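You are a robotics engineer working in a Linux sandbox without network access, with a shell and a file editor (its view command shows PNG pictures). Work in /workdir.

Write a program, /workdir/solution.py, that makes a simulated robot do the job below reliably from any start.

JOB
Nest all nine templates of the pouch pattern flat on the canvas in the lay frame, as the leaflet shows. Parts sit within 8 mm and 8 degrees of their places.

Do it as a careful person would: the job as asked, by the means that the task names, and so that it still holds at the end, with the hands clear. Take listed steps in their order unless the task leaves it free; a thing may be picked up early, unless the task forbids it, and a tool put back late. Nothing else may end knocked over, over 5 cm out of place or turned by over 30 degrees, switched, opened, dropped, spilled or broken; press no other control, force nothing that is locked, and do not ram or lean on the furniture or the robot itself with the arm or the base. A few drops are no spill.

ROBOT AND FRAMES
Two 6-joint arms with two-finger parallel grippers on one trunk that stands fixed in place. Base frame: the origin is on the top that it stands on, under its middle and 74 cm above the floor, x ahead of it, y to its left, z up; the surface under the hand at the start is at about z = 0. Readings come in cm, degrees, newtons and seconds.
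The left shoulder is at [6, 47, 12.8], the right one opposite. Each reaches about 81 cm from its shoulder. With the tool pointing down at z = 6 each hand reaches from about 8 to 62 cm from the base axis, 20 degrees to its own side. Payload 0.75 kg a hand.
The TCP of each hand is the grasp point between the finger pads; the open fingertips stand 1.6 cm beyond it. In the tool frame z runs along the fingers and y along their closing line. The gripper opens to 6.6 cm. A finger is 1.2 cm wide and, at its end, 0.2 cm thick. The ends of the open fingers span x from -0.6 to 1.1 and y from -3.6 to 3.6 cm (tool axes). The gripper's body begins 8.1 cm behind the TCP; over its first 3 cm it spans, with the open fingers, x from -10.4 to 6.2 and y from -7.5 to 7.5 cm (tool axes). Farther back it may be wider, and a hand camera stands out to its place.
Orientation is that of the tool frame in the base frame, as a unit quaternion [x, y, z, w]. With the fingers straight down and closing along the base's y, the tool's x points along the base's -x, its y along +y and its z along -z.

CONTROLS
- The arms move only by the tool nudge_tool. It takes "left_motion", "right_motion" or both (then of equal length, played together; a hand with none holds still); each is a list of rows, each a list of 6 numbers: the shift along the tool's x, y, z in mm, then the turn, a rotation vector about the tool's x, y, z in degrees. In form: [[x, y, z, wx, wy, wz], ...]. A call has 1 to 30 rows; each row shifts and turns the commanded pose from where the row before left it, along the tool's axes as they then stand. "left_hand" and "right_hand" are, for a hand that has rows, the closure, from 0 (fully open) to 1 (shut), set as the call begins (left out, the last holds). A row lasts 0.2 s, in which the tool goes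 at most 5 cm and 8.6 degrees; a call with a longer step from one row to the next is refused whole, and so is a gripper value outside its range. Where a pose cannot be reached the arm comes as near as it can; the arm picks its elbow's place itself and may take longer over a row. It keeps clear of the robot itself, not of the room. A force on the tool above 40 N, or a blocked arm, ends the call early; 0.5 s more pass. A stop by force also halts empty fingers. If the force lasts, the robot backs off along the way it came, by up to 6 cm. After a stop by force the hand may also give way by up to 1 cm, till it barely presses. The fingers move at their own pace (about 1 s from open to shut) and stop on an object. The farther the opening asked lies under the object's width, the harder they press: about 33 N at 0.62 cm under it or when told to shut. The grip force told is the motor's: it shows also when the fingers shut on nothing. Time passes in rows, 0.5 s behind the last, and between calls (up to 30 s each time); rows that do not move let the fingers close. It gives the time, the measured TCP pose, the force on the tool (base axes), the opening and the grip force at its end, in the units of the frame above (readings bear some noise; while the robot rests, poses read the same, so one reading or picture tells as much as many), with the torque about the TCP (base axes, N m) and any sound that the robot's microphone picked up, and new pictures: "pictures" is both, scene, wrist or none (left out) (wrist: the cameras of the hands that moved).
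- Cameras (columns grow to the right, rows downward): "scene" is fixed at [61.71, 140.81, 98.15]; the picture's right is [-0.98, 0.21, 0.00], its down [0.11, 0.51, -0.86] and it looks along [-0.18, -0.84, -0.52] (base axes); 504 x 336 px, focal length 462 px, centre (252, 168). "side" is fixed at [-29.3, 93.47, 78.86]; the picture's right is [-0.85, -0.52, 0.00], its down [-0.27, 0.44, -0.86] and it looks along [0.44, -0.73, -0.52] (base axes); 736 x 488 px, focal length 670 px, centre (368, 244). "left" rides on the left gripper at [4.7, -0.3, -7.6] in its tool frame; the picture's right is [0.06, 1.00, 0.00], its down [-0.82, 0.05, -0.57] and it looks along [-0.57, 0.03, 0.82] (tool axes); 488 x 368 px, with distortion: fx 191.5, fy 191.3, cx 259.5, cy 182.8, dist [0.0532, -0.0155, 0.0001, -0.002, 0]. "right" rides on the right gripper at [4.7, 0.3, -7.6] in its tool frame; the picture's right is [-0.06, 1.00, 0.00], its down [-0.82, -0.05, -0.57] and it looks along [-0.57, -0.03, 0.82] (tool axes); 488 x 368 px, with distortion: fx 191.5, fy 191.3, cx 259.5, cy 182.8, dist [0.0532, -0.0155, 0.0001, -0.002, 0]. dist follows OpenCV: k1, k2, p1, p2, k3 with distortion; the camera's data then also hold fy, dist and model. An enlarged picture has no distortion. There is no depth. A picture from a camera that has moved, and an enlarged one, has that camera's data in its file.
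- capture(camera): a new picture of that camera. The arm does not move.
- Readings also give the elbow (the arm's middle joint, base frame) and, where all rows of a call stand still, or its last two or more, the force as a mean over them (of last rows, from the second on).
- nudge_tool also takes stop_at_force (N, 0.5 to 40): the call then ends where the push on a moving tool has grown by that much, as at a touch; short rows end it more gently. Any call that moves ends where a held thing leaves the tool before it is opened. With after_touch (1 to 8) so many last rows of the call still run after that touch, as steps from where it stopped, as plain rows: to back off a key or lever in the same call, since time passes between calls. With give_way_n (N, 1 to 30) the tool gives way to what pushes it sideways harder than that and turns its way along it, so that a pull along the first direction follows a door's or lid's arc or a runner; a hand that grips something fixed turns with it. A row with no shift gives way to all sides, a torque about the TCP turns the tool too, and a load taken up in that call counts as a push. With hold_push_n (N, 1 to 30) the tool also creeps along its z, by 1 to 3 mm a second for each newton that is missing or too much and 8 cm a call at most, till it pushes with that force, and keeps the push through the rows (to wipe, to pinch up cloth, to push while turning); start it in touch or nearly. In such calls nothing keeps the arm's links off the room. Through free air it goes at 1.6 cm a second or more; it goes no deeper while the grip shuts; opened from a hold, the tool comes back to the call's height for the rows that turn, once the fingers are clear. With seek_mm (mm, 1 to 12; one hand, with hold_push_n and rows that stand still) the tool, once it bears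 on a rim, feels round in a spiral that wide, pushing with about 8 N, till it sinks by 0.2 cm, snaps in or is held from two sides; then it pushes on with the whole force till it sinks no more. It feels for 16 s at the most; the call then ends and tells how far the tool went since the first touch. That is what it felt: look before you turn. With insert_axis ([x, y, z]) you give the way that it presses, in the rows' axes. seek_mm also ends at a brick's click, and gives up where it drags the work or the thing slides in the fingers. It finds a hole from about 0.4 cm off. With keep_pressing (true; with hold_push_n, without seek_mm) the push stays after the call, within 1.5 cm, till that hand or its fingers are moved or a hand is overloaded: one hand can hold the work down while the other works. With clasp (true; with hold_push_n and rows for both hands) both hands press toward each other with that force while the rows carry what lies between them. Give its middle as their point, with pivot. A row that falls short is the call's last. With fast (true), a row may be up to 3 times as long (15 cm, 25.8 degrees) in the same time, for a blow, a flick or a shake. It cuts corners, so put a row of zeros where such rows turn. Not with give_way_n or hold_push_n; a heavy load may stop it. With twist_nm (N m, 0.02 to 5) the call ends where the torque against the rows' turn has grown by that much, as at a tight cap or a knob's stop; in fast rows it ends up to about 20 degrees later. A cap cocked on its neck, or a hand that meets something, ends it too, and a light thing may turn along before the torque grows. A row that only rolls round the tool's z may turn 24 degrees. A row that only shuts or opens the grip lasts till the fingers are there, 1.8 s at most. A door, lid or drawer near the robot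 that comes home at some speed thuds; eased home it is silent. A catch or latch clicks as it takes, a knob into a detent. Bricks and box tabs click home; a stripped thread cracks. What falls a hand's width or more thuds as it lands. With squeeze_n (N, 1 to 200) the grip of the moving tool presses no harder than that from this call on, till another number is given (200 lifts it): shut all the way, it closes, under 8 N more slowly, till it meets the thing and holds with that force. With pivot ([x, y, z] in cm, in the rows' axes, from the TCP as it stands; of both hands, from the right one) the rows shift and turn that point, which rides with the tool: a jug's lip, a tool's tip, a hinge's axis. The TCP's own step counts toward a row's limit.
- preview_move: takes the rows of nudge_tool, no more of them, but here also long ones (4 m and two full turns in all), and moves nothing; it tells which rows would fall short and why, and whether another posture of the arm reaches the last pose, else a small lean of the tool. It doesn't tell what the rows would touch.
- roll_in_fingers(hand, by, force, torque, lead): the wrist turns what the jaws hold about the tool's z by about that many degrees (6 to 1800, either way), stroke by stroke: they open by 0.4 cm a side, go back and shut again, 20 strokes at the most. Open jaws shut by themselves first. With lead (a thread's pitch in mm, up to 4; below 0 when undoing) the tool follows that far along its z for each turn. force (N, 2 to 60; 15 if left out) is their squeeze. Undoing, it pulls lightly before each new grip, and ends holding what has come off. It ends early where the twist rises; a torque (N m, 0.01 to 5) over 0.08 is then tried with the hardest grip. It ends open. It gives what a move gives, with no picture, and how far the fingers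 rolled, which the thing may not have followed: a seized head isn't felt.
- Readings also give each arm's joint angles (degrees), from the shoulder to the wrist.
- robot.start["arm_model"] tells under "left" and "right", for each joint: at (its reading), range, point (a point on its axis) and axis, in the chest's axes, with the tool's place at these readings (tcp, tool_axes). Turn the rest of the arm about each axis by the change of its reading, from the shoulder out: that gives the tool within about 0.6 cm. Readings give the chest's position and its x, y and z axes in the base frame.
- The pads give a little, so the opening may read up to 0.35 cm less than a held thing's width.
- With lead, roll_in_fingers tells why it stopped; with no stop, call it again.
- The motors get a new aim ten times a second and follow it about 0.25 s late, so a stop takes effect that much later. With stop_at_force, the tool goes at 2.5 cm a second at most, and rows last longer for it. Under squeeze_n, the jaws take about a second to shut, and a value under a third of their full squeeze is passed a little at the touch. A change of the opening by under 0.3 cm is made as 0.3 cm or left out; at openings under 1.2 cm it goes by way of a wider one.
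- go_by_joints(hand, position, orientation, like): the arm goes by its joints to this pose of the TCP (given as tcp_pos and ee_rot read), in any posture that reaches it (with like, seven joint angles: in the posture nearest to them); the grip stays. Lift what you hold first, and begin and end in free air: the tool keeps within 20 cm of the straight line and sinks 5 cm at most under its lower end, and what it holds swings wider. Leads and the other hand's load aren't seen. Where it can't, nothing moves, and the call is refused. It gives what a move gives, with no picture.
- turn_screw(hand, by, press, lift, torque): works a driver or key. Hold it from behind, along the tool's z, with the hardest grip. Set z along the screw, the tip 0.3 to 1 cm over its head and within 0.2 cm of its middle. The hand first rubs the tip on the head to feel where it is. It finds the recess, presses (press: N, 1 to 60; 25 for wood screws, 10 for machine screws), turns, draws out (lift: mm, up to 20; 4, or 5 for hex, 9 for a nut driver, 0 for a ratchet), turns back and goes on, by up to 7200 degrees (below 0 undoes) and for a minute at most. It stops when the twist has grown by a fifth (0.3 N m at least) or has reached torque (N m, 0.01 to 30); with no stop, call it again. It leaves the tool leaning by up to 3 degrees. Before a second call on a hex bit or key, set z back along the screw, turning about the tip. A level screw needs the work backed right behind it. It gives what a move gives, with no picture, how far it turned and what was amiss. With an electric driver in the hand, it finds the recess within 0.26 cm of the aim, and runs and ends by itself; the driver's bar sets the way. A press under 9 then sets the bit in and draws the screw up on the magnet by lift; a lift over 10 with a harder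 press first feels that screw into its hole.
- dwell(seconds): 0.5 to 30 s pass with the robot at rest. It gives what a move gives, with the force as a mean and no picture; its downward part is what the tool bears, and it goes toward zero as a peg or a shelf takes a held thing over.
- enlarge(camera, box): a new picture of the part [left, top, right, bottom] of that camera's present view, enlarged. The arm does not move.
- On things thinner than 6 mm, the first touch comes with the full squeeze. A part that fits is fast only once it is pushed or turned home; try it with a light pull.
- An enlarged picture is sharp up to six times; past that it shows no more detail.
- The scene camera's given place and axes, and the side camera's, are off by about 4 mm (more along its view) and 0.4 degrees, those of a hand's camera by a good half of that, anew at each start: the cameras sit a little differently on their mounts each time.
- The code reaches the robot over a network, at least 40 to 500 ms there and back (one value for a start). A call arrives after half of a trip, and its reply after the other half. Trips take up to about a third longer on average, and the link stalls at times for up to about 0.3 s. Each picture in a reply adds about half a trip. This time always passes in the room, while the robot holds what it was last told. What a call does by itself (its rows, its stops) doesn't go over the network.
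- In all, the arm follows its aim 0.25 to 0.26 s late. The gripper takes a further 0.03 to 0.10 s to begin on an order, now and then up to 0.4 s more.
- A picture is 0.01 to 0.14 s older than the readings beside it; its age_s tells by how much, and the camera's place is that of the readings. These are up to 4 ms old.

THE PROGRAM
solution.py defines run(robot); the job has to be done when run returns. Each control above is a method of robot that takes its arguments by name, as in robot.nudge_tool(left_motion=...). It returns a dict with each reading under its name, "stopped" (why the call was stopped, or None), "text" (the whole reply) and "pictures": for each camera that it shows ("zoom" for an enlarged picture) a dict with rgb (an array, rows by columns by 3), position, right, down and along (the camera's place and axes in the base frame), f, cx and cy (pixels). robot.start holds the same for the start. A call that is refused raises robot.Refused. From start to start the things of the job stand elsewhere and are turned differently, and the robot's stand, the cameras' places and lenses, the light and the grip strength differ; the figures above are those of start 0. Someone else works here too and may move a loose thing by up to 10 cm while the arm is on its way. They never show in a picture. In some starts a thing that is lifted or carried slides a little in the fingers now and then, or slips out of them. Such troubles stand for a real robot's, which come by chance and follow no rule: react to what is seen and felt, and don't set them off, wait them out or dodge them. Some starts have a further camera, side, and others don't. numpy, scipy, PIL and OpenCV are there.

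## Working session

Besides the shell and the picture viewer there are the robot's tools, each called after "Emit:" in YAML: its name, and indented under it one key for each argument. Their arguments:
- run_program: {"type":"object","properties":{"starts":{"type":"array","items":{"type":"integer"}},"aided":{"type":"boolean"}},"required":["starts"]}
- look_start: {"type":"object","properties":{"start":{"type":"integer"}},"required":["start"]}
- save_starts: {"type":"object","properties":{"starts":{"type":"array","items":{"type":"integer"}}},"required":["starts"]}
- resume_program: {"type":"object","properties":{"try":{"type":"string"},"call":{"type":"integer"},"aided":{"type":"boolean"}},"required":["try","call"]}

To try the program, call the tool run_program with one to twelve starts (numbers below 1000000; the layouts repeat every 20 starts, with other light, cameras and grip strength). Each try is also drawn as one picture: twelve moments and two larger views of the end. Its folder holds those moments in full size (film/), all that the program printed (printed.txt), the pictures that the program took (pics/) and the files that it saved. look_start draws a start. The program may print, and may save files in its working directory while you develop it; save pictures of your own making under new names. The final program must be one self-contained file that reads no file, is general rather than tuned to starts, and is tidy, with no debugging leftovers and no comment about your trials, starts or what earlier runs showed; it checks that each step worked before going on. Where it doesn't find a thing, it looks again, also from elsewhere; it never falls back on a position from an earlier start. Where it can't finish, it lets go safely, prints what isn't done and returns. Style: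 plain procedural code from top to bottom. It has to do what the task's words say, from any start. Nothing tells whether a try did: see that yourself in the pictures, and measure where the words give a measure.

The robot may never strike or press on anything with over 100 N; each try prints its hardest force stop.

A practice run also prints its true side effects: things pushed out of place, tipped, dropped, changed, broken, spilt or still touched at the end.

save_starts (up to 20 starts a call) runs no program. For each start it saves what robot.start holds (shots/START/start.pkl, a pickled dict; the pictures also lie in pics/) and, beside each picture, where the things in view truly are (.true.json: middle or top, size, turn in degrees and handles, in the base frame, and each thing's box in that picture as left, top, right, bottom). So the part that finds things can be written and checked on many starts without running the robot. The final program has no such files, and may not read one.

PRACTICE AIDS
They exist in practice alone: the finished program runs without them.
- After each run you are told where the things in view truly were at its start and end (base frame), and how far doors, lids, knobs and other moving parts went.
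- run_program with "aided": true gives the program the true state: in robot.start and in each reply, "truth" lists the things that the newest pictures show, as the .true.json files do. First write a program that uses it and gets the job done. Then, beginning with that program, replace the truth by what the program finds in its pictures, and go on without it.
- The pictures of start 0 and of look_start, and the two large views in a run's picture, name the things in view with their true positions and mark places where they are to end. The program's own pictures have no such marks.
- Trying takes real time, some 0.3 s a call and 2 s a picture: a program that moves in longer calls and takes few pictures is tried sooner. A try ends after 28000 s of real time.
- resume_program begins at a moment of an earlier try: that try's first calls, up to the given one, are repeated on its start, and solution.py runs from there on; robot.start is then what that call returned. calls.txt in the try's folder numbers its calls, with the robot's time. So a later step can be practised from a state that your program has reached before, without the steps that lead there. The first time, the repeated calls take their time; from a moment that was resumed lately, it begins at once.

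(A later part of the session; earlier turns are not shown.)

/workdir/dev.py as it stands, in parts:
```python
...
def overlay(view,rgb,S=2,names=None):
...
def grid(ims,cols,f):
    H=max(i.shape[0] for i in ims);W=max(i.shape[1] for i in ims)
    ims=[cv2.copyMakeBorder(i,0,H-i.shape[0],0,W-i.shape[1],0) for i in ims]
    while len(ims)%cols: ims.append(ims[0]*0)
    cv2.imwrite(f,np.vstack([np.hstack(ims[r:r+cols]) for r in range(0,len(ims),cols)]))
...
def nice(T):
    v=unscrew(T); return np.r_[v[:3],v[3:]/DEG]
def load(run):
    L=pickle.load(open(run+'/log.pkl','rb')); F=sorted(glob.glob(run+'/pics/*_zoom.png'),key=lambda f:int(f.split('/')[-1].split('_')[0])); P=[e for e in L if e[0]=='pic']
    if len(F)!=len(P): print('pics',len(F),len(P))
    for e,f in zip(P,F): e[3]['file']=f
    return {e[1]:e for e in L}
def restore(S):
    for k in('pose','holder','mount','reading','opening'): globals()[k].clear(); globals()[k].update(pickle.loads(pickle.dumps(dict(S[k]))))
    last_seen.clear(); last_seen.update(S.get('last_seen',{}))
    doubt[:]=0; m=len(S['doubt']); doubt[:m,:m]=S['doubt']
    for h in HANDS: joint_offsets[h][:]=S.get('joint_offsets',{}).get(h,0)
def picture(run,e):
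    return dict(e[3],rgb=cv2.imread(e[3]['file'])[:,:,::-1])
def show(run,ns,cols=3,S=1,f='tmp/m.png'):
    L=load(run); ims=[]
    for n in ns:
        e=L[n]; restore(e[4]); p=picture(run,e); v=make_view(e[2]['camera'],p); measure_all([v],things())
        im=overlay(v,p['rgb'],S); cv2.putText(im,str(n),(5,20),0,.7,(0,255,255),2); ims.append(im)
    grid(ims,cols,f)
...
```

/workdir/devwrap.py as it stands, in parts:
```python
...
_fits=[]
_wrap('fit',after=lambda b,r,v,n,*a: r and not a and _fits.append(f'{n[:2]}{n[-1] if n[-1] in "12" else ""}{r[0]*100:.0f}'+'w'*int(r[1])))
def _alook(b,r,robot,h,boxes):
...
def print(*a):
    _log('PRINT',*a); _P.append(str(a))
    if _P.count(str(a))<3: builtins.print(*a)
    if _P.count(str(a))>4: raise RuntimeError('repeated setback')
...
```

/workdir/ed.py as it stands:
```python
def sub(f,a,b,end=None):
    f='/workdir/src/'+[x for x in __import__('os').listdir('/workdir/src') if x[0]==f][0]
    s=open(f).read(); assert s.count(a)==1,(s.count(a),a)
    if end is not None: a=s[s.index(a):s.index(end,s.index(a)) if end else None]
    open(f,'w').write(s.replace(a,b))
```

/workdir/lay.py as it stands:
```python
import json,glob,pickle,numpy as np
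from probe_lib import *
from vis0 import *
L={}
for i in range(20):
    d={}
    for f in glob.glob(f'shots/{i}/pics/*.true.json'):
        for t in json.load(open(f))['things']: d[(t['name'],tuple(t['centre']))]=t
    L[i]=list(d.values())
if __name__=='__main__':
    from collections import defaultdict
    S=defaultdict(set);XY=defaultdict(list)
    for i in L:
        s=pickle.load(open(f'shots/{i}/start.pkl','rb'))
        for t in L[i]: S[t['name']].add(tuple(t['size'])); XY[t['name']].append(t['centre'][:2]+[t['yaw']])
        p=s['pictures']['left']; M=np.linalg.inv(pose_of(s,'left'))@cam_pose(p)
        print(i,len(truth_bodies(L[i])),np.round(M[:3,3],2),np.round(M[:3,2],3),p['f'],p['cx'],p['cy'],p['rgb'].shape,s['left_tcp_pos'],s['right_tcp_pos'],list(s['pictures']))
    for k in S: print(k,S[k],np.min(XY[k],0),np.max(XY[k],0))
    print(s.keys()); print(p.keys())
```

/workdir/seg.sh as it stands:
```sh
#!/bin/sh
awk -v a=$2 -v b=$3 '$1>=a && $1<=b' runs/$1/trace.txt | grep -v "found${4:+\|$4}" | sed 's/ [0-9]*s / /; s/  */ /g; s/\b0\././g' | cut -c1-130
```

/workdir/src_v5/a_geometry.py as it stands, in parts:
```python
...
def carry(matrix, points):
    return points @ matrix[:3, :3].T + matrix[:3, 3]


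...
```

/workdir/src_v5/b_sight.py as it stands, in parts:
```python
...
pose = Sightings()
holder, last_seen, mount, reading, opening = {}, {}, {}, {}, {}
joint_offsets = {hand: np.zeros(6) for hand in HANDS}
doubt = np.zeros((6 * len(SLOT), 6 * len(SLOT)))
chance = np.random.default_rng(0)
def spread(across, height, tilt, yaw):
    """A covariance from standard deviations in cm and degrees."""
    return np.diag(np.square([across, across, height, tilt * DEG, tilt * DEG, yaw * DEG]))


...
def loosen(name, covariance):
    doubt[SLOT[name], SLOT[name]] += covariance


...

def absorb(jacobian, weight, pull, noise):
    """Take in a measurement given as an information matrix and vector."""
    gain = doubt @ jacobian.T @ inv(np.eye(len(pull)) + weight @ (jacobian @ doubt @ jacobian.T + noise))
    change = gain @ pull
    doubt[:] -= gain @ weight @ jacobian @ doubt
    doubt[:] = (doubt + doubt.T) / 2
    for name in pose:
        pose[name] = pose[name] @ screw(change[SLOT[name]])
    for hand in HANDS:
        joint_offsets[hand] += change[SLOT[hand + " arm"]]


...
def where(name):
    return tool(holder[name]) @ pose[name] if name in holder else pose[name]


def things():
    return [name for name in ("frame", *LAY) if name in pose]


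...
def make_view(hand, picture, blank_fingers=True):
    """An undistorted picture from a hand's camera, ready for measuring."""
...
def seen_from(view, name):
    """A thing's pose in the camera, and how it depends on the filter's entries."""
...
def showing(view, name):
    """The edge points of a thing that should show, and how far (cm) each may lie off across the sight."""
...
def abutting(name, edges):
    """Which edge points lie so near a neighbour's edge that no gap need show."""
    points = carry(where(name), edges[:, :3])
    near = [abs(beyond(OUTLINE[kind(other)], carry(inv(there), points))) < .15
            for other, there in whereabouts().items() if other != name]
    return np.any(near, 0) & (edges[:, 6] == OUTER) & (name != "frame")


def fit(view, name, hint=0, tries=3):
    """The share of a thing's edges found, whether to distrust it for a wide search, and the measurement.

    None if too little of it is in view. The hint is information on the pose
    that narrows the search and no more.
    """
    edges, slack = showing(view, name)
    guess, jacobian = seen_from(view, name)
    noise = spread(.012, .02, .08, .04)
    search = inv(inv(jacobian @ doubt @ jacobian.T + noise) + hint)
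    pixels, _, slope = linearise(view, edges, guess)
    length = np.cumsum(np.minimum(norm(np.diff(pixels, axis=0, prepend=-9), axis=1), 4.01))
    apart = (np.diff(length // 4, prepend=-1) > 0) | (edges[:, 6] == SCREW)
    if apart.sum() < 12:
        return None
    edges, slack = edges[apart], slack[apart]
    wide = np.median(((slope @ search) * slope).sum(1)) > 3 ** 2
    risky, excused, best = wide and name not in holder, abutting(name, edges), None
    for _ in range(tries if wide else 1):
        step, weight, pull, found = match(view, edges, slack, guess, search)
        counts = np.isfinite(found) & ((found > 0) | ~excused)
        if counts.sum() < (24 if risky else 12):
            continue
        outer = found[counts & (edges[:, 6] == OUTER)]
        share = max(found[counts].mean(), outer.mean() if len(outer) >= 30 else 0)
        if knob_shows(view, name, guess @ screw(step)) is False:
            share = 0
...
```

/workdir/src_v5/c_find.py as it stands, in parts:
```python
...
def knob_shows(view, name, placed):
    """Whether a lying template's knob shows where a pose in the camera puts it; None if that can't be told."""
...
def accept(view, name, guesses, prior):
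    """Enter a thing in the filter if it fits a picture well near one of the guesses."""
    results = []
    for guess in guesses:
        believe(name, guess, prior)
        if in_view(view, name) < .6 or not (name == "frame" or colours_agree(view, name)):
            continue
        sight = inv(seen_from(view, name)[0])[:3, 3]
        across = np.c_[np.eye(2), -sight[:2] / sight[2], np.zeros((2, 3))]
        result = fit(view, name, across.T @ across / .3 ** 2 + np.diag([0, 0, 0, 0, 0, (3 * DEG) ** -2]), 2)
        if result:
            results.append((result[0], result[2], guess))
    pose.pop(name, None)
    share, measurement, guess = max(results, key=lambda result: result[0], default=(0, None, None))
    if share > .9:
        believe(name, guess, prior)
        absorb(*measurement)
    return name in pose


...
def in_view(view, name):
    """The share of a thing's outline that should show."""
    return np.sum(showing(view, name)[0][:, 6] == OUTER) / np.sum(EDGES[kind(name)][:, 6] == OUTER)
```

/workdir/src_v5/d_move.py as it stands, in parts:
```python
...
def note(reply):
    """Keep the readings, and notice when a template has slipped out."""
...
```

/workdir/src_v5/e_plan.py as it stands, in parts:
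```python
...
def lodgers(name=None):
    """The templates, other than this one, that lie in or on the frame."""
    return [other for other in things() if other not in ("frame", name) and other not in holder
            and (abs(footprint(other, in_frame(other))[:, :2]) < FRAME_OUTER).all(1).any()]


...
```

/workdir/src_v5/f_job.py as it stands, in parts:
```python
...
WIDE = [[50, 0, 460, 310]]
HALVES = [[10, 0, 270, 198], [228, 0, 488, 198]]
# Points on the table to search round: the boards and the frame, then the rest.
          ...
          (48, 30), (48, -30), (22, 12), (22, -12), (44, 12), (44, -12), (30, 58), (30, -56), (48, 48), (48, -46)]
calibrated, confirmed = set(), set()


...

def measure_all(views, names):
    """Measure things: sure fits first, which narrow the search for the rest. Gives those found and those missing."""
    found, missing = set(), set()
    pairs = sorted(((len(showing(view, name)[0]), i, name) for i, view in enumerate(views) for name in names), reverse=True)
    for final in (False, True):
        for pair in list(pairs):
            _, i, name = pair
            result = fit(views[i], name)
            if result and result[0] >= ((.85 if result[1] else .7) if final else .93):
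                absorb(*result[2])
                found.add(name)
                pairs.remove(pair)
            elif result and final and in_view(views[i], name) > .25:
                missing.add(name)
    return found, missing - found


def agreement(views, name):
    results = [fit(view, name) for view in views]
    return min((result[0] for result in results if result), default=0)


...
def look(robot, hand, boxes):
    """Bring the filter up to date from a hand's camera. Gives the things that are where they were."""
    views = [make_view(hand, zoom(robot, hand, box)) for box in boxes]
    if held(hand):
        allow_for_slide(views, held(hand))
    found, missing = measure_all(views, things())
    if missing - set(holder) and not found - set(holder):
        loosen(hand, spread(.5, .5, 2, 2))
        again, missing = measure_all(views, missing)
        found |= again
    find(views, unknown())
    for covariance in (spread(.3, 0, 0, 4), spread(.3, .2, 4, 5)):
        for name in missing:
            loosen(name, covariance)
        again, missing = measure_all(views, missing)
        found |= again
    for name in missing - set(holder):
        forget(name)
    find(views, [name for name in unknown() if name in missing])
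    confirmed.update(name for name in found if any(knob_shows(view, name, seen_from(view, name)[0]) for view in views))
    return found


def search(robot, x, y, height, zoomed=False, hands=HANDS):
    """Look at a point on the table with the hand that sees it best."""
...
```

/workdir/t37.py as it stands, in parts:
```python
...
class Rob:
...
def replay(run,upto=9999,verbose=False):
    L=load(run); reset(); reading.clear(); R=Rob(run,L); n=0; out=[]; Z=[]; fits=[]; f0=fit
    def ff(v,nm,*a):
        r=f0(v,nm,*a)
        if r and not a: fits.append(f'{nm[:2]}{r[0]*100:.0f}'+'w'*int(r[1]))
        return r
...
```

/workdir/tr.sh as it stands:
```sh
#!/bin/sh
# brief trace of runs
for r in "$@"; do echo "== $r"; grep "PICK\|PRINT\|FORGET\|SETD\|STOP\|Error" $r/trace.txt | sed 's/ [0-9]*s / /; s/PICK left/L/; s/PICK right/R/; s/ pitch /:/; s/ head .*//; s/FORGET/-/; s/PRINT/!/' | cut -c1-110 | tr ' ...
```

```bash
cd /workdir && cat dev.py && ./seg.sh 017_start15 600 760 settle
```

```text
import pickle,glob,time,sys
for f in sorted(glob.glob('/workdir/src/[a-f]_*.py')): exec(open(f).read())
import lay as lay_,vis0
def reset():
    for h in HANDS: joint_offsets[h][:]=0
    pose.clear();holder.clear();last_seen.clear();doubt[:]=0
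    for h in HANDS: believe(h,np.eye(4),spread(.5,.5,2.5,3)); loosen(h+" arm",np.diag(np.square(np.array([1,.7,1,2,2,0])*DEG))); mount[h]=nominal_mount(h)
def truth(i):
    o={};n=0
    for k,T in vis0.truth_bodies(lay_.L[i%20],.4):
        if k=='side': n+=1;k=f'side {n}'
        o[k]=T
    return o
def pics(run):
    return {e[1]:e[2] for e in pickle.load(open(run+'/log.pkl','rb')) if e[0]=='pic'}
def overlay(view,rgb,S=2,names=None):
    im=cv2.resize(np.ascontiguousarray(rgb[:,:,::-1]),None,fx=S,fy=S,interpolation=cv2.INTER_CUBIC)
    m=cv2.resize(np.isnan(view['grey']).astype(np.uint8),None,fx=S,fy=S,interpolation=cv2.INTER_NEAREST)
    im[m>0]=im[m>0]//2+np.uint8([40,0,40])
    for n in names or things():
        e,sl=showing(view,n)
        if len(e)==0: continue
        px,nr,slope=linearise(view,e,seen_from(view,n)[0]); st,off,sh=contrast(view,px,nr,e[:,6],2)
        for a,s_,h in zip(px,st.max(1),sh):
            cv2.circle(im,tuple(int(v) for v in (a+.5)*S*8-4),8,(0,200,0) if s_>0 else (0,0,255) if h else (255,0,255),-1,cv2.LINE_AA,3)
    return im
def grid(ims,cols,f):
    H=max(i.shape[0] for i in ims);W=max(i.shape[1] for i in ims)
    ims=[cv2.copyMakeBorder(i,0,H-i.shape[0],0,W-i.shape[1],0) for i in ims]
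    while len(ims)%cols: ims.append(ims[0]*0)
    cv2.imwrite(f,np.vstack([np.hstack(ims[r:r+cols]) for r in range(0,len(ims),cols)]))
np.set_printoptions(precision=2,suppress=True,linewidth=200)
def nice(T):
    v=unscrew(T); return np.r_[v[:3],v[3:]/DEG]
def load(run):
    L=pickle.load(open(run+'/log.pkl','rb')); F=sorted(glob.glob(run+'/pics/*_zoom.png'),key=lambda f:int(f.split('/')[-1].split('_')[0])); P=[e for e in L if e[0]=='pic']
    if len(F)!=len(P): print('pics',len(F),len(P))
    for e,f in zip(P,F): e[3]['file']=f
    return {e[1]:e for e in L}
def restore(S):
    for k in('pose','holder','mount','reading','opening'): globals()[k].clear(); globals()[k].update(pickle.loads(pickle.dumps(dict(S[k]))))
    last_seen.clear(); last_seen.update(S.get('last_seen',{}))
    doubt[:]=0; m=len(S['doubt']); doubt[:m,:m]=S['doubt']
    for h in HANDS: joint_offsets[h][:]=S.get('joint_offsets',{}).get(h,0)
def picture(run,e):
    return dict(e[3],rgb=cv2.imread(e[3]['file'])[:,:,::-1])
def show(run,ns,cols=3,S=1,f='tmp/m.png'):
    L=load(run); ims=[]
    for n in ns:
        e=L[n]; restore(e[4]); p=picture(run,e); v=make_view(e[2]['camera'],p); measure_all([v],things())
        im=overlay(v,p['rgb'],S); cv2.putText(im,str(n),(5,20),0,.7,(0,255,255),2); ims.append(im)
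    grid(ims,cols,f)
def shows(items,cols=3,f='tmp/m.png'):
    ims=[]
    for run,n in items:
        run='runs/'+run; L=load(run); e=L[n]; es=[L[n-1],e] if e[2]['box']==HALVES[1] else [e]
        restore(es[0][4]); ps=[picture(run,x) for x in es]; vs=[make_view(e[2]['camera'],p) for p in ps]; measure_all(vs,things())
        for v,p in zip(vs,ps):
            im=overlay(v,p['rgb'],1); cv2.putText(im,run[5:]+' '+str(n),(5,20),0,.7,(0,255,255),2); ims.append(im)
    grid(ims,cols,f)
604 look r d [-.1 -.05 .04 .12 -.24 -.03] so100 so90 fa99 so90 bo100 so100 po100 fr100 bo100 si1100 so87
604 bring z1.00 off .11 [-.08 -.05 -.06 -.05 .14 .04] gap .18 h .92 .96
607 look r d [ .05 .01 . -.12 .01 -.01] so100 so97 fa99 so97 bo100 so100 po97 fr100 bo100
607 bring z0.12 off .08 [-.05 .01 -.07 -. -.01 .12] gap .23 h .05 .05
607 SLIDE sole
610 look r d [ .01 -.02 -. -.04 .06 .05] so100 so97 bo100 so97 fa100 so100 po97 fr100 bo100
610 bring z0.06 off .08 [-.08 .01 .01 -.03 .32 .03] gap .08 h .04 .10
612 search [28.31 -3.26 15. ]
614 look r d [ .66 .36 -.06 -.18 .45 -.09] fr100w bo100 si2100 po100 so100 gu100 fa97 si197 ta100
614 LAID sole [-.01 .06 -.03 .04 -.14 .2 ]
614 PICK left flap pitch 0 head 0
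618 look l d [-.33 .16 .09 -.01 -.06 2.08] fl100w
621 look l d [ .06 .06 .03 .12 -.17 -.02] fl100w
623 look l d [. .02 .01 .14 .01 .01] fl100
624 held 1.64
624 LOWER flap 
629 look l d [ .12 -.66 .09 1.2 -.01 -2.1 ] fl73 fl73 fr85w fl73 si198w gu91 po81 fa100 bo71 so61 si277 fr94 fl73 gu86 po39 bo76 s
635 look l d [-.06 .04 .13 -.08 .06 .02] fl85 fl100 si195w fa94 fl100 fl85 fr21 gu100 fl85 fr14
635 bring z1.00 off .22 [-.13 .02 -.2 .3 .52 .03] gap .14 h .74 .86
641 look l d [-.02 -. .04 -.15 .06 -.12] fl83 fl100 fl86 fl100 si190 fa97 fl100 fl81 fr11 fr61 gu100 si190 fl81 fr14 fr100
641 bring z0.12 off .27 [ .14 .11 .26 -.03 -.21 -.02] gap .12 h .36 .40
647 look l d [-.02 -. .04 -.02 .07 .05] fl81 fl100 fl81 fl100 si192 fa94 fl100 fl81 fr19 gu100 si192 fl81 fr12
647 bring z1.00 off .18 [-.11 -.11 -.06 -.59 .29 -.04] gap .11 h .88 .99
653 look l d [-. . -. -.12 -.02 -.06] fl81 fl100 fl86 fl100 si194 fa94 fl100 fl81 fr8 fr100 gu100 fl81 fr6
653 bring z0.12 off .21 [ .11 .06 .21 .06 -.25 .11] gap .16 h .31 .36
657 look l d [-.02 .04 . -.18 .02 -.06] fl81 fl100 fl83 fl100 si195 fa97 fl100 fl79 fr22 gu100 fr92 fl79 fr22 fr92
657 bring z1.00 off .09 [-.05 .05 -.01 -.04 . -.13] gap .22 h .98 .99
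663 look l d [ .02 -.02 .02 .13 -.01 .03] fl86 fl100 si192 fa93 fl100 fl86 fr18 fr100 gu100 si188 fl86 fr17
663 bring z0.12 off .15 [ .02 .08 .16 -.23 -.2 -.23] gap .22 h .24 .30
663 SLIDE flap
669 look l d [-.01 -.01 -.02 -.04 .01 .07] fl85 fl100 si194 fa94 fl100 fl85 fr13 fr100 gu100 fl85 fr13
669 bring z0.06 off .20 [ .07 .09 .21 -.03 -.26 -.17] gap .17 h .24 .29
675 look l d [ .01 -.01 -. .03 .02 -.07] fl88 fl100 si179 fa93 fl100 fl85 fr21w fr95 gu100 si181 fl85 fr18
675 bring z0.06 off .14 [ . .05 .18 -.08 -.12 -.07] gap .21 h .23 .25
681 look l d [ .01 -.01 -. -. .04 .04] fl88 fl100 si183 fa93 fl100 fl88 fr24w fr100 gu100 si183 fl88 fr23
681 bring z0.06 off .15 [-.04 .03 .18 -.3 -.11 -.2 ] gap .18 h .22 .26
687 look l d [ . . -.03 -.06 . -.03] fl88 fl100 si189 fa94 fl100 fl88 fr16w fr95 gu100 si192 fl88 fr16
687 bring z0.06 off .17 [ .05 .09 .18 -.1 -.22 -.04] gap .18 h .22 .27
689 search [30.4 5.84 15. ]
691 look l d [ .38 -.74 -.21 -.25 -.2 .27] fr91 fl65w so100 fa100 gu92 si1100 bo100 po100 fr92 fl84 gu73
691 LAID flap [ .09 .01 -.06 .09 .03 -.55]
691 search [42.91 -1.63 16. ]
694 look r d [ .16 .53 -.16 .29 -.89 .17] fr97w bo99 gu95 fa98 si1100 si249 so90 ta36 po76 si293 so90 ta56 po73
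694 search [ 39.39 -16.35 16. ]
696 look r d [-.59 -.45 .32 -.03 .66 -.09] fr87 bo100 gu100 si2100 ta100w fa100 fr88
696 search [ 32.69 -15.56 16. ]
698 look r d [ .04 -.07 .01 -.31 .3 -.11] fr88 bo100 si2100 gu100 so100 fa94 po100 ta100 fr84
700 PRINT All nine templates lie in their places.
700 END gusset [-.18 .26 .02 -.07 .03 -.12]
700 END tab [-.03 .22 -.04 -.22 -.14 .01]
700 END side 1 [-.02 .19 -.08 -.11 .2 .47]
700 END face [-.07 .15 -.11 -.29 -.24 .14]
700 END side 2 [ .08 -.2 -.17 -.12 2.17 .06]
700 END body [-.17 .21 -.12 -.17 -.18 .46]
700 END pocket [ .11 .17 -.01 .38 -.28 .18]
700 END sole [ .15 .07 -.03 .01 .05 .18]
700 END flap [ .13 -. -.05 .06 .02 -.53]
```

```bash
cd /workdir && ./tr.sh runs/017_start11; grep -n "FRAME SHIFT" runs/017_*/trace.txt
```

```text
== runs/017_start11
16 L gusset:-8;50 R tab:0;85 R side 1:16;114 L face:-15;151 R side 2:8;189 R body:-8;200 ! DROP body [28.2  -5.68  7.55];202 - body;202 ! forced drop of body;204 R body:0;217 STOP stopped in row 21 (right hand): the held thing left the tool; the commanded pose is now the measured ;217 - body;218 ! the right hand was stopped: stopped in row 21 (right hand): the held thing left the tool; the commanded ;221 L body:0;232 ! FRAME SHIFT 3.9;241 - face;291 - face;297 - gusset;339 ! the body did not go down;339 SETDOWN body;342 - side 1;343 STOP None .1; right_joint angles: [57.5, 21.1, 0.0, 62.5, 5.4, 87.2, -30.8]; right_elbow: [14.79, -33.21, ;345 ! the left hand was stopped: out of reach;345 SETDOWN body;352 STOP stopped in row 3 (left hand): the force on the tool passed its limit at 57 N (the readings are from a;354 ! the left hand was stopped: stopped in row 3 (left hand): the force on the tool passed its limit at 57 N ;354 SETDOWN body;361 STOP stopped in row 3 (left hand): the force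 on the tool passed its limit at 64 N (the readings are from a;363 ! the left hand was stopped: stopped in row 3 (left hand): the force on the tool passed its limit at 64 N ;363 SETDOWN body;367 STOP stopped in row 3 (left hand): the force on the tool passed its limit at 44 N (the readings are from a;369 ! the left hand was stopped: stopped in row 3 (left hand): the force on the tool passed its limit at 44 N ;369 SETDOWN body;375 STOP stopped in row 3 (left hand): the force on the tool passed its limit at 58 N (the readings are from a;377 ! the left hand was stopped: stopped in row 3 (left hand): the force on the tool passed its limit at 58 N ;377 SETDOWN body;383 STOP stopped in row 4 (left hand): the force on the tool passed its limit at 50 N (the readings are from a;385 ! the left hand was stopped: stopped in row 4 (left hand): the force on the tool passed its limit at 50 N ;385 SETDOWN body;390 STOP stopped in row 4 (left hand): the force on the tool passed its limit at 46 N (the readings are from a;392 ! the left hand was stopped: stopped in row 4 (left hand): the force on the tool passed its limit at 46 N ;392 SETDOWN body;397 STOP stopped in row 4 (left hand): the force on the tool passed its limit at 47 N (the readings are from a;399 ! the left hand was stopped: stopped in row 4 (left hand): the force on the tool passed its limit at 47 N ;399 SETDOWN body;408 - body;414 R body:0;417 - side 2;417 - body;417 - tab;417 - frame;417 ! the body has moved;421 R body:0;433 SETDOWN body;440 - body;449 R body:0;460 STOP stopped in row 10 (right hand): the held thing left the tool; the commanded pose is now the measured ;460 - body;461 ! the right hand was stopped: stopped in row 10 (right hand): the held thing left the tool; the commanded ;463 R body:0;496 L pocket:-8;531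 R sole:16;542 ! DROP sole [27.31 -5.27  7.27];544 - sole;544 ! forced drop of sole;546 L sole:-15;573 ! the fingers did not get to the knob of the sole;573 L sole:16;606 L flap:0;644 ! All nine templates lie in their places.;
runs/017_start11/trace.txt:175:232 536s PRINT FRAME SHIFT 3.9
runs/017_start15/trace.txt:218:264 576s PRINT FRAME SHIFT 2.3
runs/017_start18/trace.txt:211:263 539s PRINT FRAME SHIFT 2.3
runs/017_start19/trace.txt:228:267 529s PRINT FRAME SHIFT 2.5
```

```bash
cd /workdir && grep "^629" runs/017_start15/trace.txt; python - <<'E'
exec(open('dev.py').read())
run='runs/017_start15'; L=load(run); ims=[]
for n,m in ((629,634),):
    e=L[n]; restore(e[4]); p=picture(run,e); v=make_view('left',p); print(p['rgb'].shape)
    ims.append(overlay(v,p['rgb'],1))
    measure_all([v],things()); ims.append(overlay(v,p['rgb'],1))
for n in (634,635):
    e=L[n]; restore(e[4]); p=picture(run,e); v=make_view('left',p); ims.append(overlay(v,p['rgb'],1))
grid(ims,2,'tmp/m.png')
E
```

```text
629 1238s   look l d [ 0.12 -0.66  0.09  1.2  -0.01 -2.1 ] fl73 fl73 fr85w fl73 si198w gu91 po81 fa100 bo71 so61 si277 fr94 fl73 gu86 po39 bo76 so73 si286 po100
(372, 488, 3)
```

View /workdir/tmp/m.png

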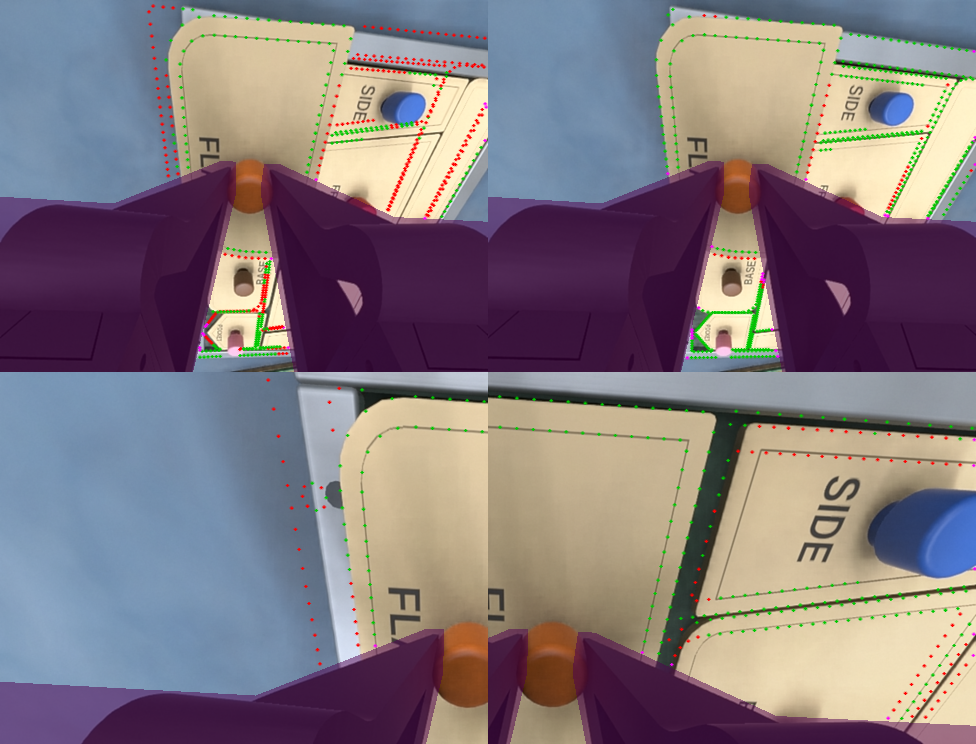

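```bash
cd /workdir && awk '$1>=232 && $1<=300' runs/017_start11/trace.txt | grep -v settle | cut -c1-230 | sed 's/  */ /g'; grep -h -B1 "LAID" runs/01[56]_*/trace.txt | grep look | cut -d']' -f2 | head -0; python - <<'E'
import glob,re,collections
C=collections.Counter()
for f in sorted(glob.glob('runs/01[4-7]_*/trace.txt')):
    L=open(f).read().split('\n')
    for i,l in enumerate(L):
        m=re.search(r'LAID (\w+)( [12])?',l)
        if m:
            k=m[1][:2]+(m[2] or '').strip(); s=re.findall(r' '+k+r'(\d+w?)',L[i-1].split(']')[-1])
            if s:
                v=int(s[-1].rstrip('w')); C[min(v//3*3,99)]+=1
                if v<93: print(f[5:-10],l.split()[0],k,s)
print(sorted(C.items()))
E
```

```text
232 536s held 1.63
232 536s PRINT FRAME SHIFT 3.9
232 536s LOWER body 
235 543s look l d [-0. 0. 0. -0. -0. -0.] bo98 fr39w bo98 gu57w fa28w fr41w gu59w fa28w
241 551s FORGET face
241 551s look l d [ 0. 0. -0. -0. 0. 0.] bo35 bo10 bo100 bo100 gu36w bo100 fa37w bo100 fr29w gu34w fa30w fr33w fa51w fa54w fa46w fa53w fa51w fa78w
241 551s bring z1.00 off 1.19 [-0.06 0.05 0.37 6.42 -9.58 0.4 ] gap 0.63 h -0.18 2.67
247 561s look l d [ 1.17 -1.99 0.14 0.39 -0.41 -2.61] bo32 bo13 bo100 bo100 gu100w bo100 bo100 fr100w
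247 561s bring z1.00 off 2.60 [-0.1 -2.16 0.41 6.57 -9.8 3.49] gap 0.76 h -0.18 2.72
253 571s look l d [-0.64 -0.38 -0.02 0.42 0.08 0.09] bo74 bo19 bo100 bo100 gu100w bo100 bo100 fr97w
253 571s bring z1.00 off 1.46 [ 0.13 -0.43 -0.12 2.07 -5.36 6.64] gap 0.24 h 0.14 1.47
259 580s look l d [ 0.08 0.15 0.05 0.09 0.03 -0.02] bo100 bo100 gu100w bo100 bo100 fr100w fr63 fr63
259 580s bring z1.00 off 0.82 [-0.71 -0.04 -0.32 -0.51 -0.1 0.74] gap -0.04 h 0.63 0.73
265 588s look l d [-0. 0.01 0.01 0.07 0.05 -0.04] bo100 bo100 gu100 bo100 bo100 fr100w fr67 fr68
265 588s bring z1.00 off 0.72 [-0.57 -0.2 0.08 0.26 0.14 1.12] gap 0.10 h 1.05 1.11
271 596s look l d [ 0.09 0.05 0.05 -0.05 -0.06 0.1 ] bo100 bo100 gu100 bo100 bo100 fr100 fr58 fr70
271 596s bring z1.00 off 0.85 [-0.68 -0.31 0.05 0.02 0.08 0.91] gap 0.02 h 1.04 1.06
277 604s look l d [-0. 0.02 -0.01 -0.05 0.05 0.03] bo95 bo100 gu100 bo100 bo100 fr100w fr68 fr63
277 604s bring z1.00 off 0.89 [-0.65 -0.34 -0.13 1.07 -0.84 1.39] gap 0.02 h 0.69 1.02
283 612s look l d [-0.02 0. 0.03 0.08 -0.03 -0.01] bo100 bo100 gu100 bo100 bo100 fr100 fr55 fr45
283 612s bring z1.00 off 0.85 [-0.71 -0.32 -0.02 0.25 -0.24 0.72] gap 0.01 h 0.94 1.02
283 612s search [31.2 4.41 22. ]
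288 632s found face [ 31.93 3.16 1.91 2.13 -4.38 165.89] 2s
288 632s look r d [-1.46 1.26 -0.14 -0.14 -2.22 -1.42] fr68w gu0w si147w si2100w ta94 fr51 gu56 si10 fr68w gu98w si188 fr71w si188 fr99w
288 632s LOWER body 
291 646s FORGET face
291 646s look l d [ 0.41 -0.4 -0.24 1.58 0.53 1.76] bo94 fr86w bo94 gu0w fa90w fr86w gu0 fa0 fa0w fa0w fa0w fa0w
297 656s FORGET gusset
297 656s look l d [ 0.04 -0.05 -0.02 -0. -0.12 0.12] bo16 bo23 bo100 bo100 gu0w bo100 bo100 fr100w fr78w gu0w fr81w gu0w gu0w gu0w gu0w
297 656s bring z1.00 off 1.30 [ -0.02 -0.05 0.52 4.26 -12.03 -0.68] gap 0.89 h -0.12 2.85
017_start15 691 fl ['65w', '84']
[(84, 1), (96, 7), (99, 295)]
```

```bash
cd /workdir && cat > e50.py <<'E'
exec(open('ed.py').read())
sub('b','''def fit(view, name, hint=0, tries=3):
    """The share of a thing's edges found, whether to distrust it for a wide search, and the measurement.

    None if too little of it is in view. The hint is information on the pose
    that narrows the search and no more.
    """
    edges, slack = showing(view, name)
''','''def assembly(view, name, riders):
    """The showing edges of a thing and of others in its axes, their slack, and which of them need not show."""
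    parts = []
    for i, other in enumerate((name, *riders)):
        edges, slack = showing(view, other)
        placed = inv(where(name)) @ where(other)
        moved = np.c_[carry(placed, edges[:, :3]), edges[:, 3:6] @ placed[:3, :3].T, edges[:, 6:] + (0, 100 * i)]
        parts.append((moved, slack + .04 * (i > 0), abutting(other, edges)))
    return [np.concatenate(column) for column in zip(*parts)]


def fit(view, name, hint=0, tries=3, riders=()):
    """The share of a thing's edges found, whether to distrust it for a wide search, and the measurement.

    None if too little of it is in view. The hint is information on the pose
    that narrows the search and no more. Riders are fitted as if part of it.
    """
    edges, slack, excused = assembly(view, name, riders)
''')
sub('b','''    noise = spread(.012, .02, .08, .04)
''','''    noise = spread(.05, .08, .3, .2) if riders else spread(.012, .02, .08, .04)
''')
sub('b','''    edges, slack = edges[apart], slack[apart]
    wide = np.median(((slope @ search) * slope).sum(1)) > 3 ** 2
    risky, excused, best = wide and name not in holder, abutting(name, edges), None
''','''    edges, slack, excused = edges[apart], slack[apart], excused[apart]
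    wide = np.median(((slope @ search) * slope).sum(1)) > 3 ** 2
    risky, best = wide and name not in holder, None
''')
sub('f','''def measure_all(views, names):''','''def register(view):
    """Find the frame and what lies in it as a whole: one template's seam is easily taken for the next one's edge."""
    riders, play = lodgers(), spread(.4, .3, 1.5, 1.5)
    result = fit(view, "frame", riders=riders) if riders else None
    if result and result[0] < .9:
        loosen(view["hand"], play)
        wider = fit(view, "frame", riders=riders)
        if wider and wider[0] > max(result[0] + .07, .8):
            return absorb(*wider[2])
        loosen(view["hand"], -play)
    if result and result[1] and result[0] > .8:
        absorb(*result[2])


def measure_all(views, names):''')
sub('f','''    found, missing = measure_all(views, things())
''','''    for view in views if "frame" in pose else ():
        register(view)
    found, missing = measure_all(views, things())
''')
E
python e50.py && sed -i 's/def ff(v,nm,\*a):/def ff(v,nm,*a,**k):/; s/r=f0(v,nm,\*a)/r=f0(v,nm,*a,**k)/; s/fits.append(f.{nm\[:2\]}{r/fits.append(f'"'"'{"ALL" if k else nm[:2]}{r/' t37.py && sed -i "s/after=lambda b,r,v,n,\*a: r and not a and _fits.append(f'{n\[:2\]}/after=lambda b,r,v,n,*a,**k: r and not a and _fits.append(f'{\"ALL\" if k else n[:2]}/" devwrap.py && grep -n "ALL" t37.py devwrap.py && cat > t50.py <<'E'
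# replay a few looks from a logged state
exec(open('t37.py').read().split("if __name__")[0])
def from_state(run,n0,n1):
    run='runs/'+run; L=load(run); restore(L[n0][4]); R=Rob(run,L); n=n0-1; fits=[]; f0=fit
    def ff(v,nm,*a,**k):
        r=f0(v,nm,*a,**k)
        if r and not a: fits.append(f'{"ALL" if k else nm[:2]}{r[0]*100:.0f}'+'w'*int(r[1]))
        return r
    globals()['fit']=ff
    while n<n1:
        n+=1; e=L[n]
        if e[0]=='move': note(e[2]); continue
        h=e[2]['camera']; boxes=HALVES if e[2]['box']==HALVES[0] else [e[2]['box']]; R.n=n-1; n+=len(boxes)-1
        b=pose[h].copy(); before=set(pose); t=time.time(); look(R,h,boxes)
        print(n,h[0],nice(inv(b)@pose[h]),*fits,before-set(pose) or '',f'{time.time()-t:.1f}s'); fits.clear()
    globals()['fit']=f0
for a in sys.argv[1:]:
    r,a,b=a.split(':'); print(r); from_state(r,int(a),int(b))
E
python t50.py 017_start15:629:641 017_start15:634:647 017_start15:686:687
```

```text
t37.py:10:        if r and not a: fits.append(f'{"ALL" if k else nm[:2]}{r[0]*100:.0f}'+'w'*int(r[1]))
devwrap.py:32:_wrap('fit',after=lambda b,r,v,n,*a,**k: r and not a and _fits.append(f'{"ALL" if k else n[:2]}{n[-1] if n[-1] in "12" else ""}{r[0]*100:.0f}'+'w'*int(r[1])))
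017_start15
629 l [ 0.04 -1.35 -0.05  0.39  0.32 -2.07] fl73 fl73 ALL96w fr100 fl73 si100 po100 gu98 fa100 so100 bo100 si100 fl73  0.5s
635 l [-0.05  0.    0.05  0.04 -0.21  0.03] fl85 fl100 ALL98w si100 fa99 fl100 fl85 gu100 fr94 fr75 fl85 fr75  0.2s
641 l [ 0.01  0.02  0.04 -0.09 -0.03  0.03] fl83 fl100 fl86 fl100 ALL99w si100 fa100 fl100 fl81 fr100 fr94 gu100 fl81  0.3s
017_start15
635 l [-0.09 -0.77 -0.13 -0.63 -0.06 -0.07] fl85 fl100 ALL19w ALL81w ALL95w si100 fa100 fl100 fl85 fr53 gu100 fl85 fr53  0.3s
641 l [ 0.   -0.01 -0.    0.02  0.06  0.02] fl83 fl100 fl86 fl100 ALL96w si100 fa99 fl100 fl81 fr40 fr76 gu100 fl81 fr39 fr67  0.3s
647 l [-0.01 -0.01  0.01  0.06  0.05  0.04] fl81 fl100 fl81 fl100 ALL97w si100 fa100 fl100 fl81 gu100 fr40 fr58 fl81 fr29 fr58  0.3s
017_start15
687 l [ 0.01 -0.77 -0.28 -0.27  0.01  0.04] fl88 fl100 ALL16w ALL77w ALL90w ALL100w si100w fa100 fl100 fl88 fr95 fr40 fl88 fr90  0.4s
```

```bash
cd /workdir && cat > e51.py <<'E'
exec(open('ed.py').read())
sub('b','''    noise = spread(.05, .08, .3, .2) if riders else spread(.012, .02, .08, .04)
''','''    noise = spread(.012, .02, .08, .04)
''')
sub('b','''(jacobian, weight, pull, noise)
''','''(jacobian, weight, pull, noise * (20 if riders else 1))
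''')
sub('b','''Riders are fitted as if part of it.''','''Riders are fitted as if part of it,
    which makes the measurement a rough one.''')
sub('a','''holder, last_seen, mount, reading, opening = {}, {}, {}, {}, {}
''','''holder, last_seen, mount, reading, opening = {}, {}, {}, {}, {}
calibrated, confirmed = set(), set()
''')
sub('c','''        absorb(*measurement)
''','''        absorb(*measurement)
        confirmed.add(name)
''')
sub('f','''calibrated, confirmed = set(), set()
''','')
sub('f','''def measure_all(views, names):''','''def measure_all(views, names):
    """Measure things: sure fits first, which narrow the search for the rest. Gives those found and those missing."""
    found, missing, glimpsed = set(), set(), set()
    pairs = [(len(showing(view, name)[0]), i, name) for i, view in enumerate(views) for name in names]
    for final in (False, True):
        for pair in sorted(pairs, reverse=True):
            view, name = views[pair[1]], pair[2]
            result = fit(view, name)
            if result and result[0] >= ((.85 if result[1] else .7) if final else SURE):
                absorb(*result[2])
                found.add(name)
                pairs.remove(pair)
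                if result[0] >= SURE and knob_shows(view, name, seen_from(view, name)[0]):
                    confirmed.add(name)
            elif result and final:
                (missing if in_view(view, name) > .25 else glimpsed).add(name)
    return found, (missing if found - set(holder) else missing | glimpsed) - found


''','def agreement(')
sub('f','''    confirmed.update(name for name in found if any(knob_shows(view, name, seen_from(view, name)[0]) for view in views))
''','')
sub('f','''HALVES = [''','''SURE = .93
HALVES = [''')
E
python e51.py && sed -n '/^def measure_all/,/^def search/p' src/f_job.py
```

```text
Traceback (most recent call last):
  File "/workdir/e51.py", line 10, in <module>
    sub('a','''holder, last_seen, mount, reading, opening = {}, {}, {}, {}, {}
    ~~~^^^^^^^^^^^^^^^^^^^^^^^^^^^^^^^^^^^^^^^^^^^^^^^^^^^^^^^^^^^^^^^^^^^^^^^
  File "<string>", line 3, in sub
AssertionError: (0, 'holder, last_seen, mount, reading, opening = {}, {}, {}, {}, {}\n')
```

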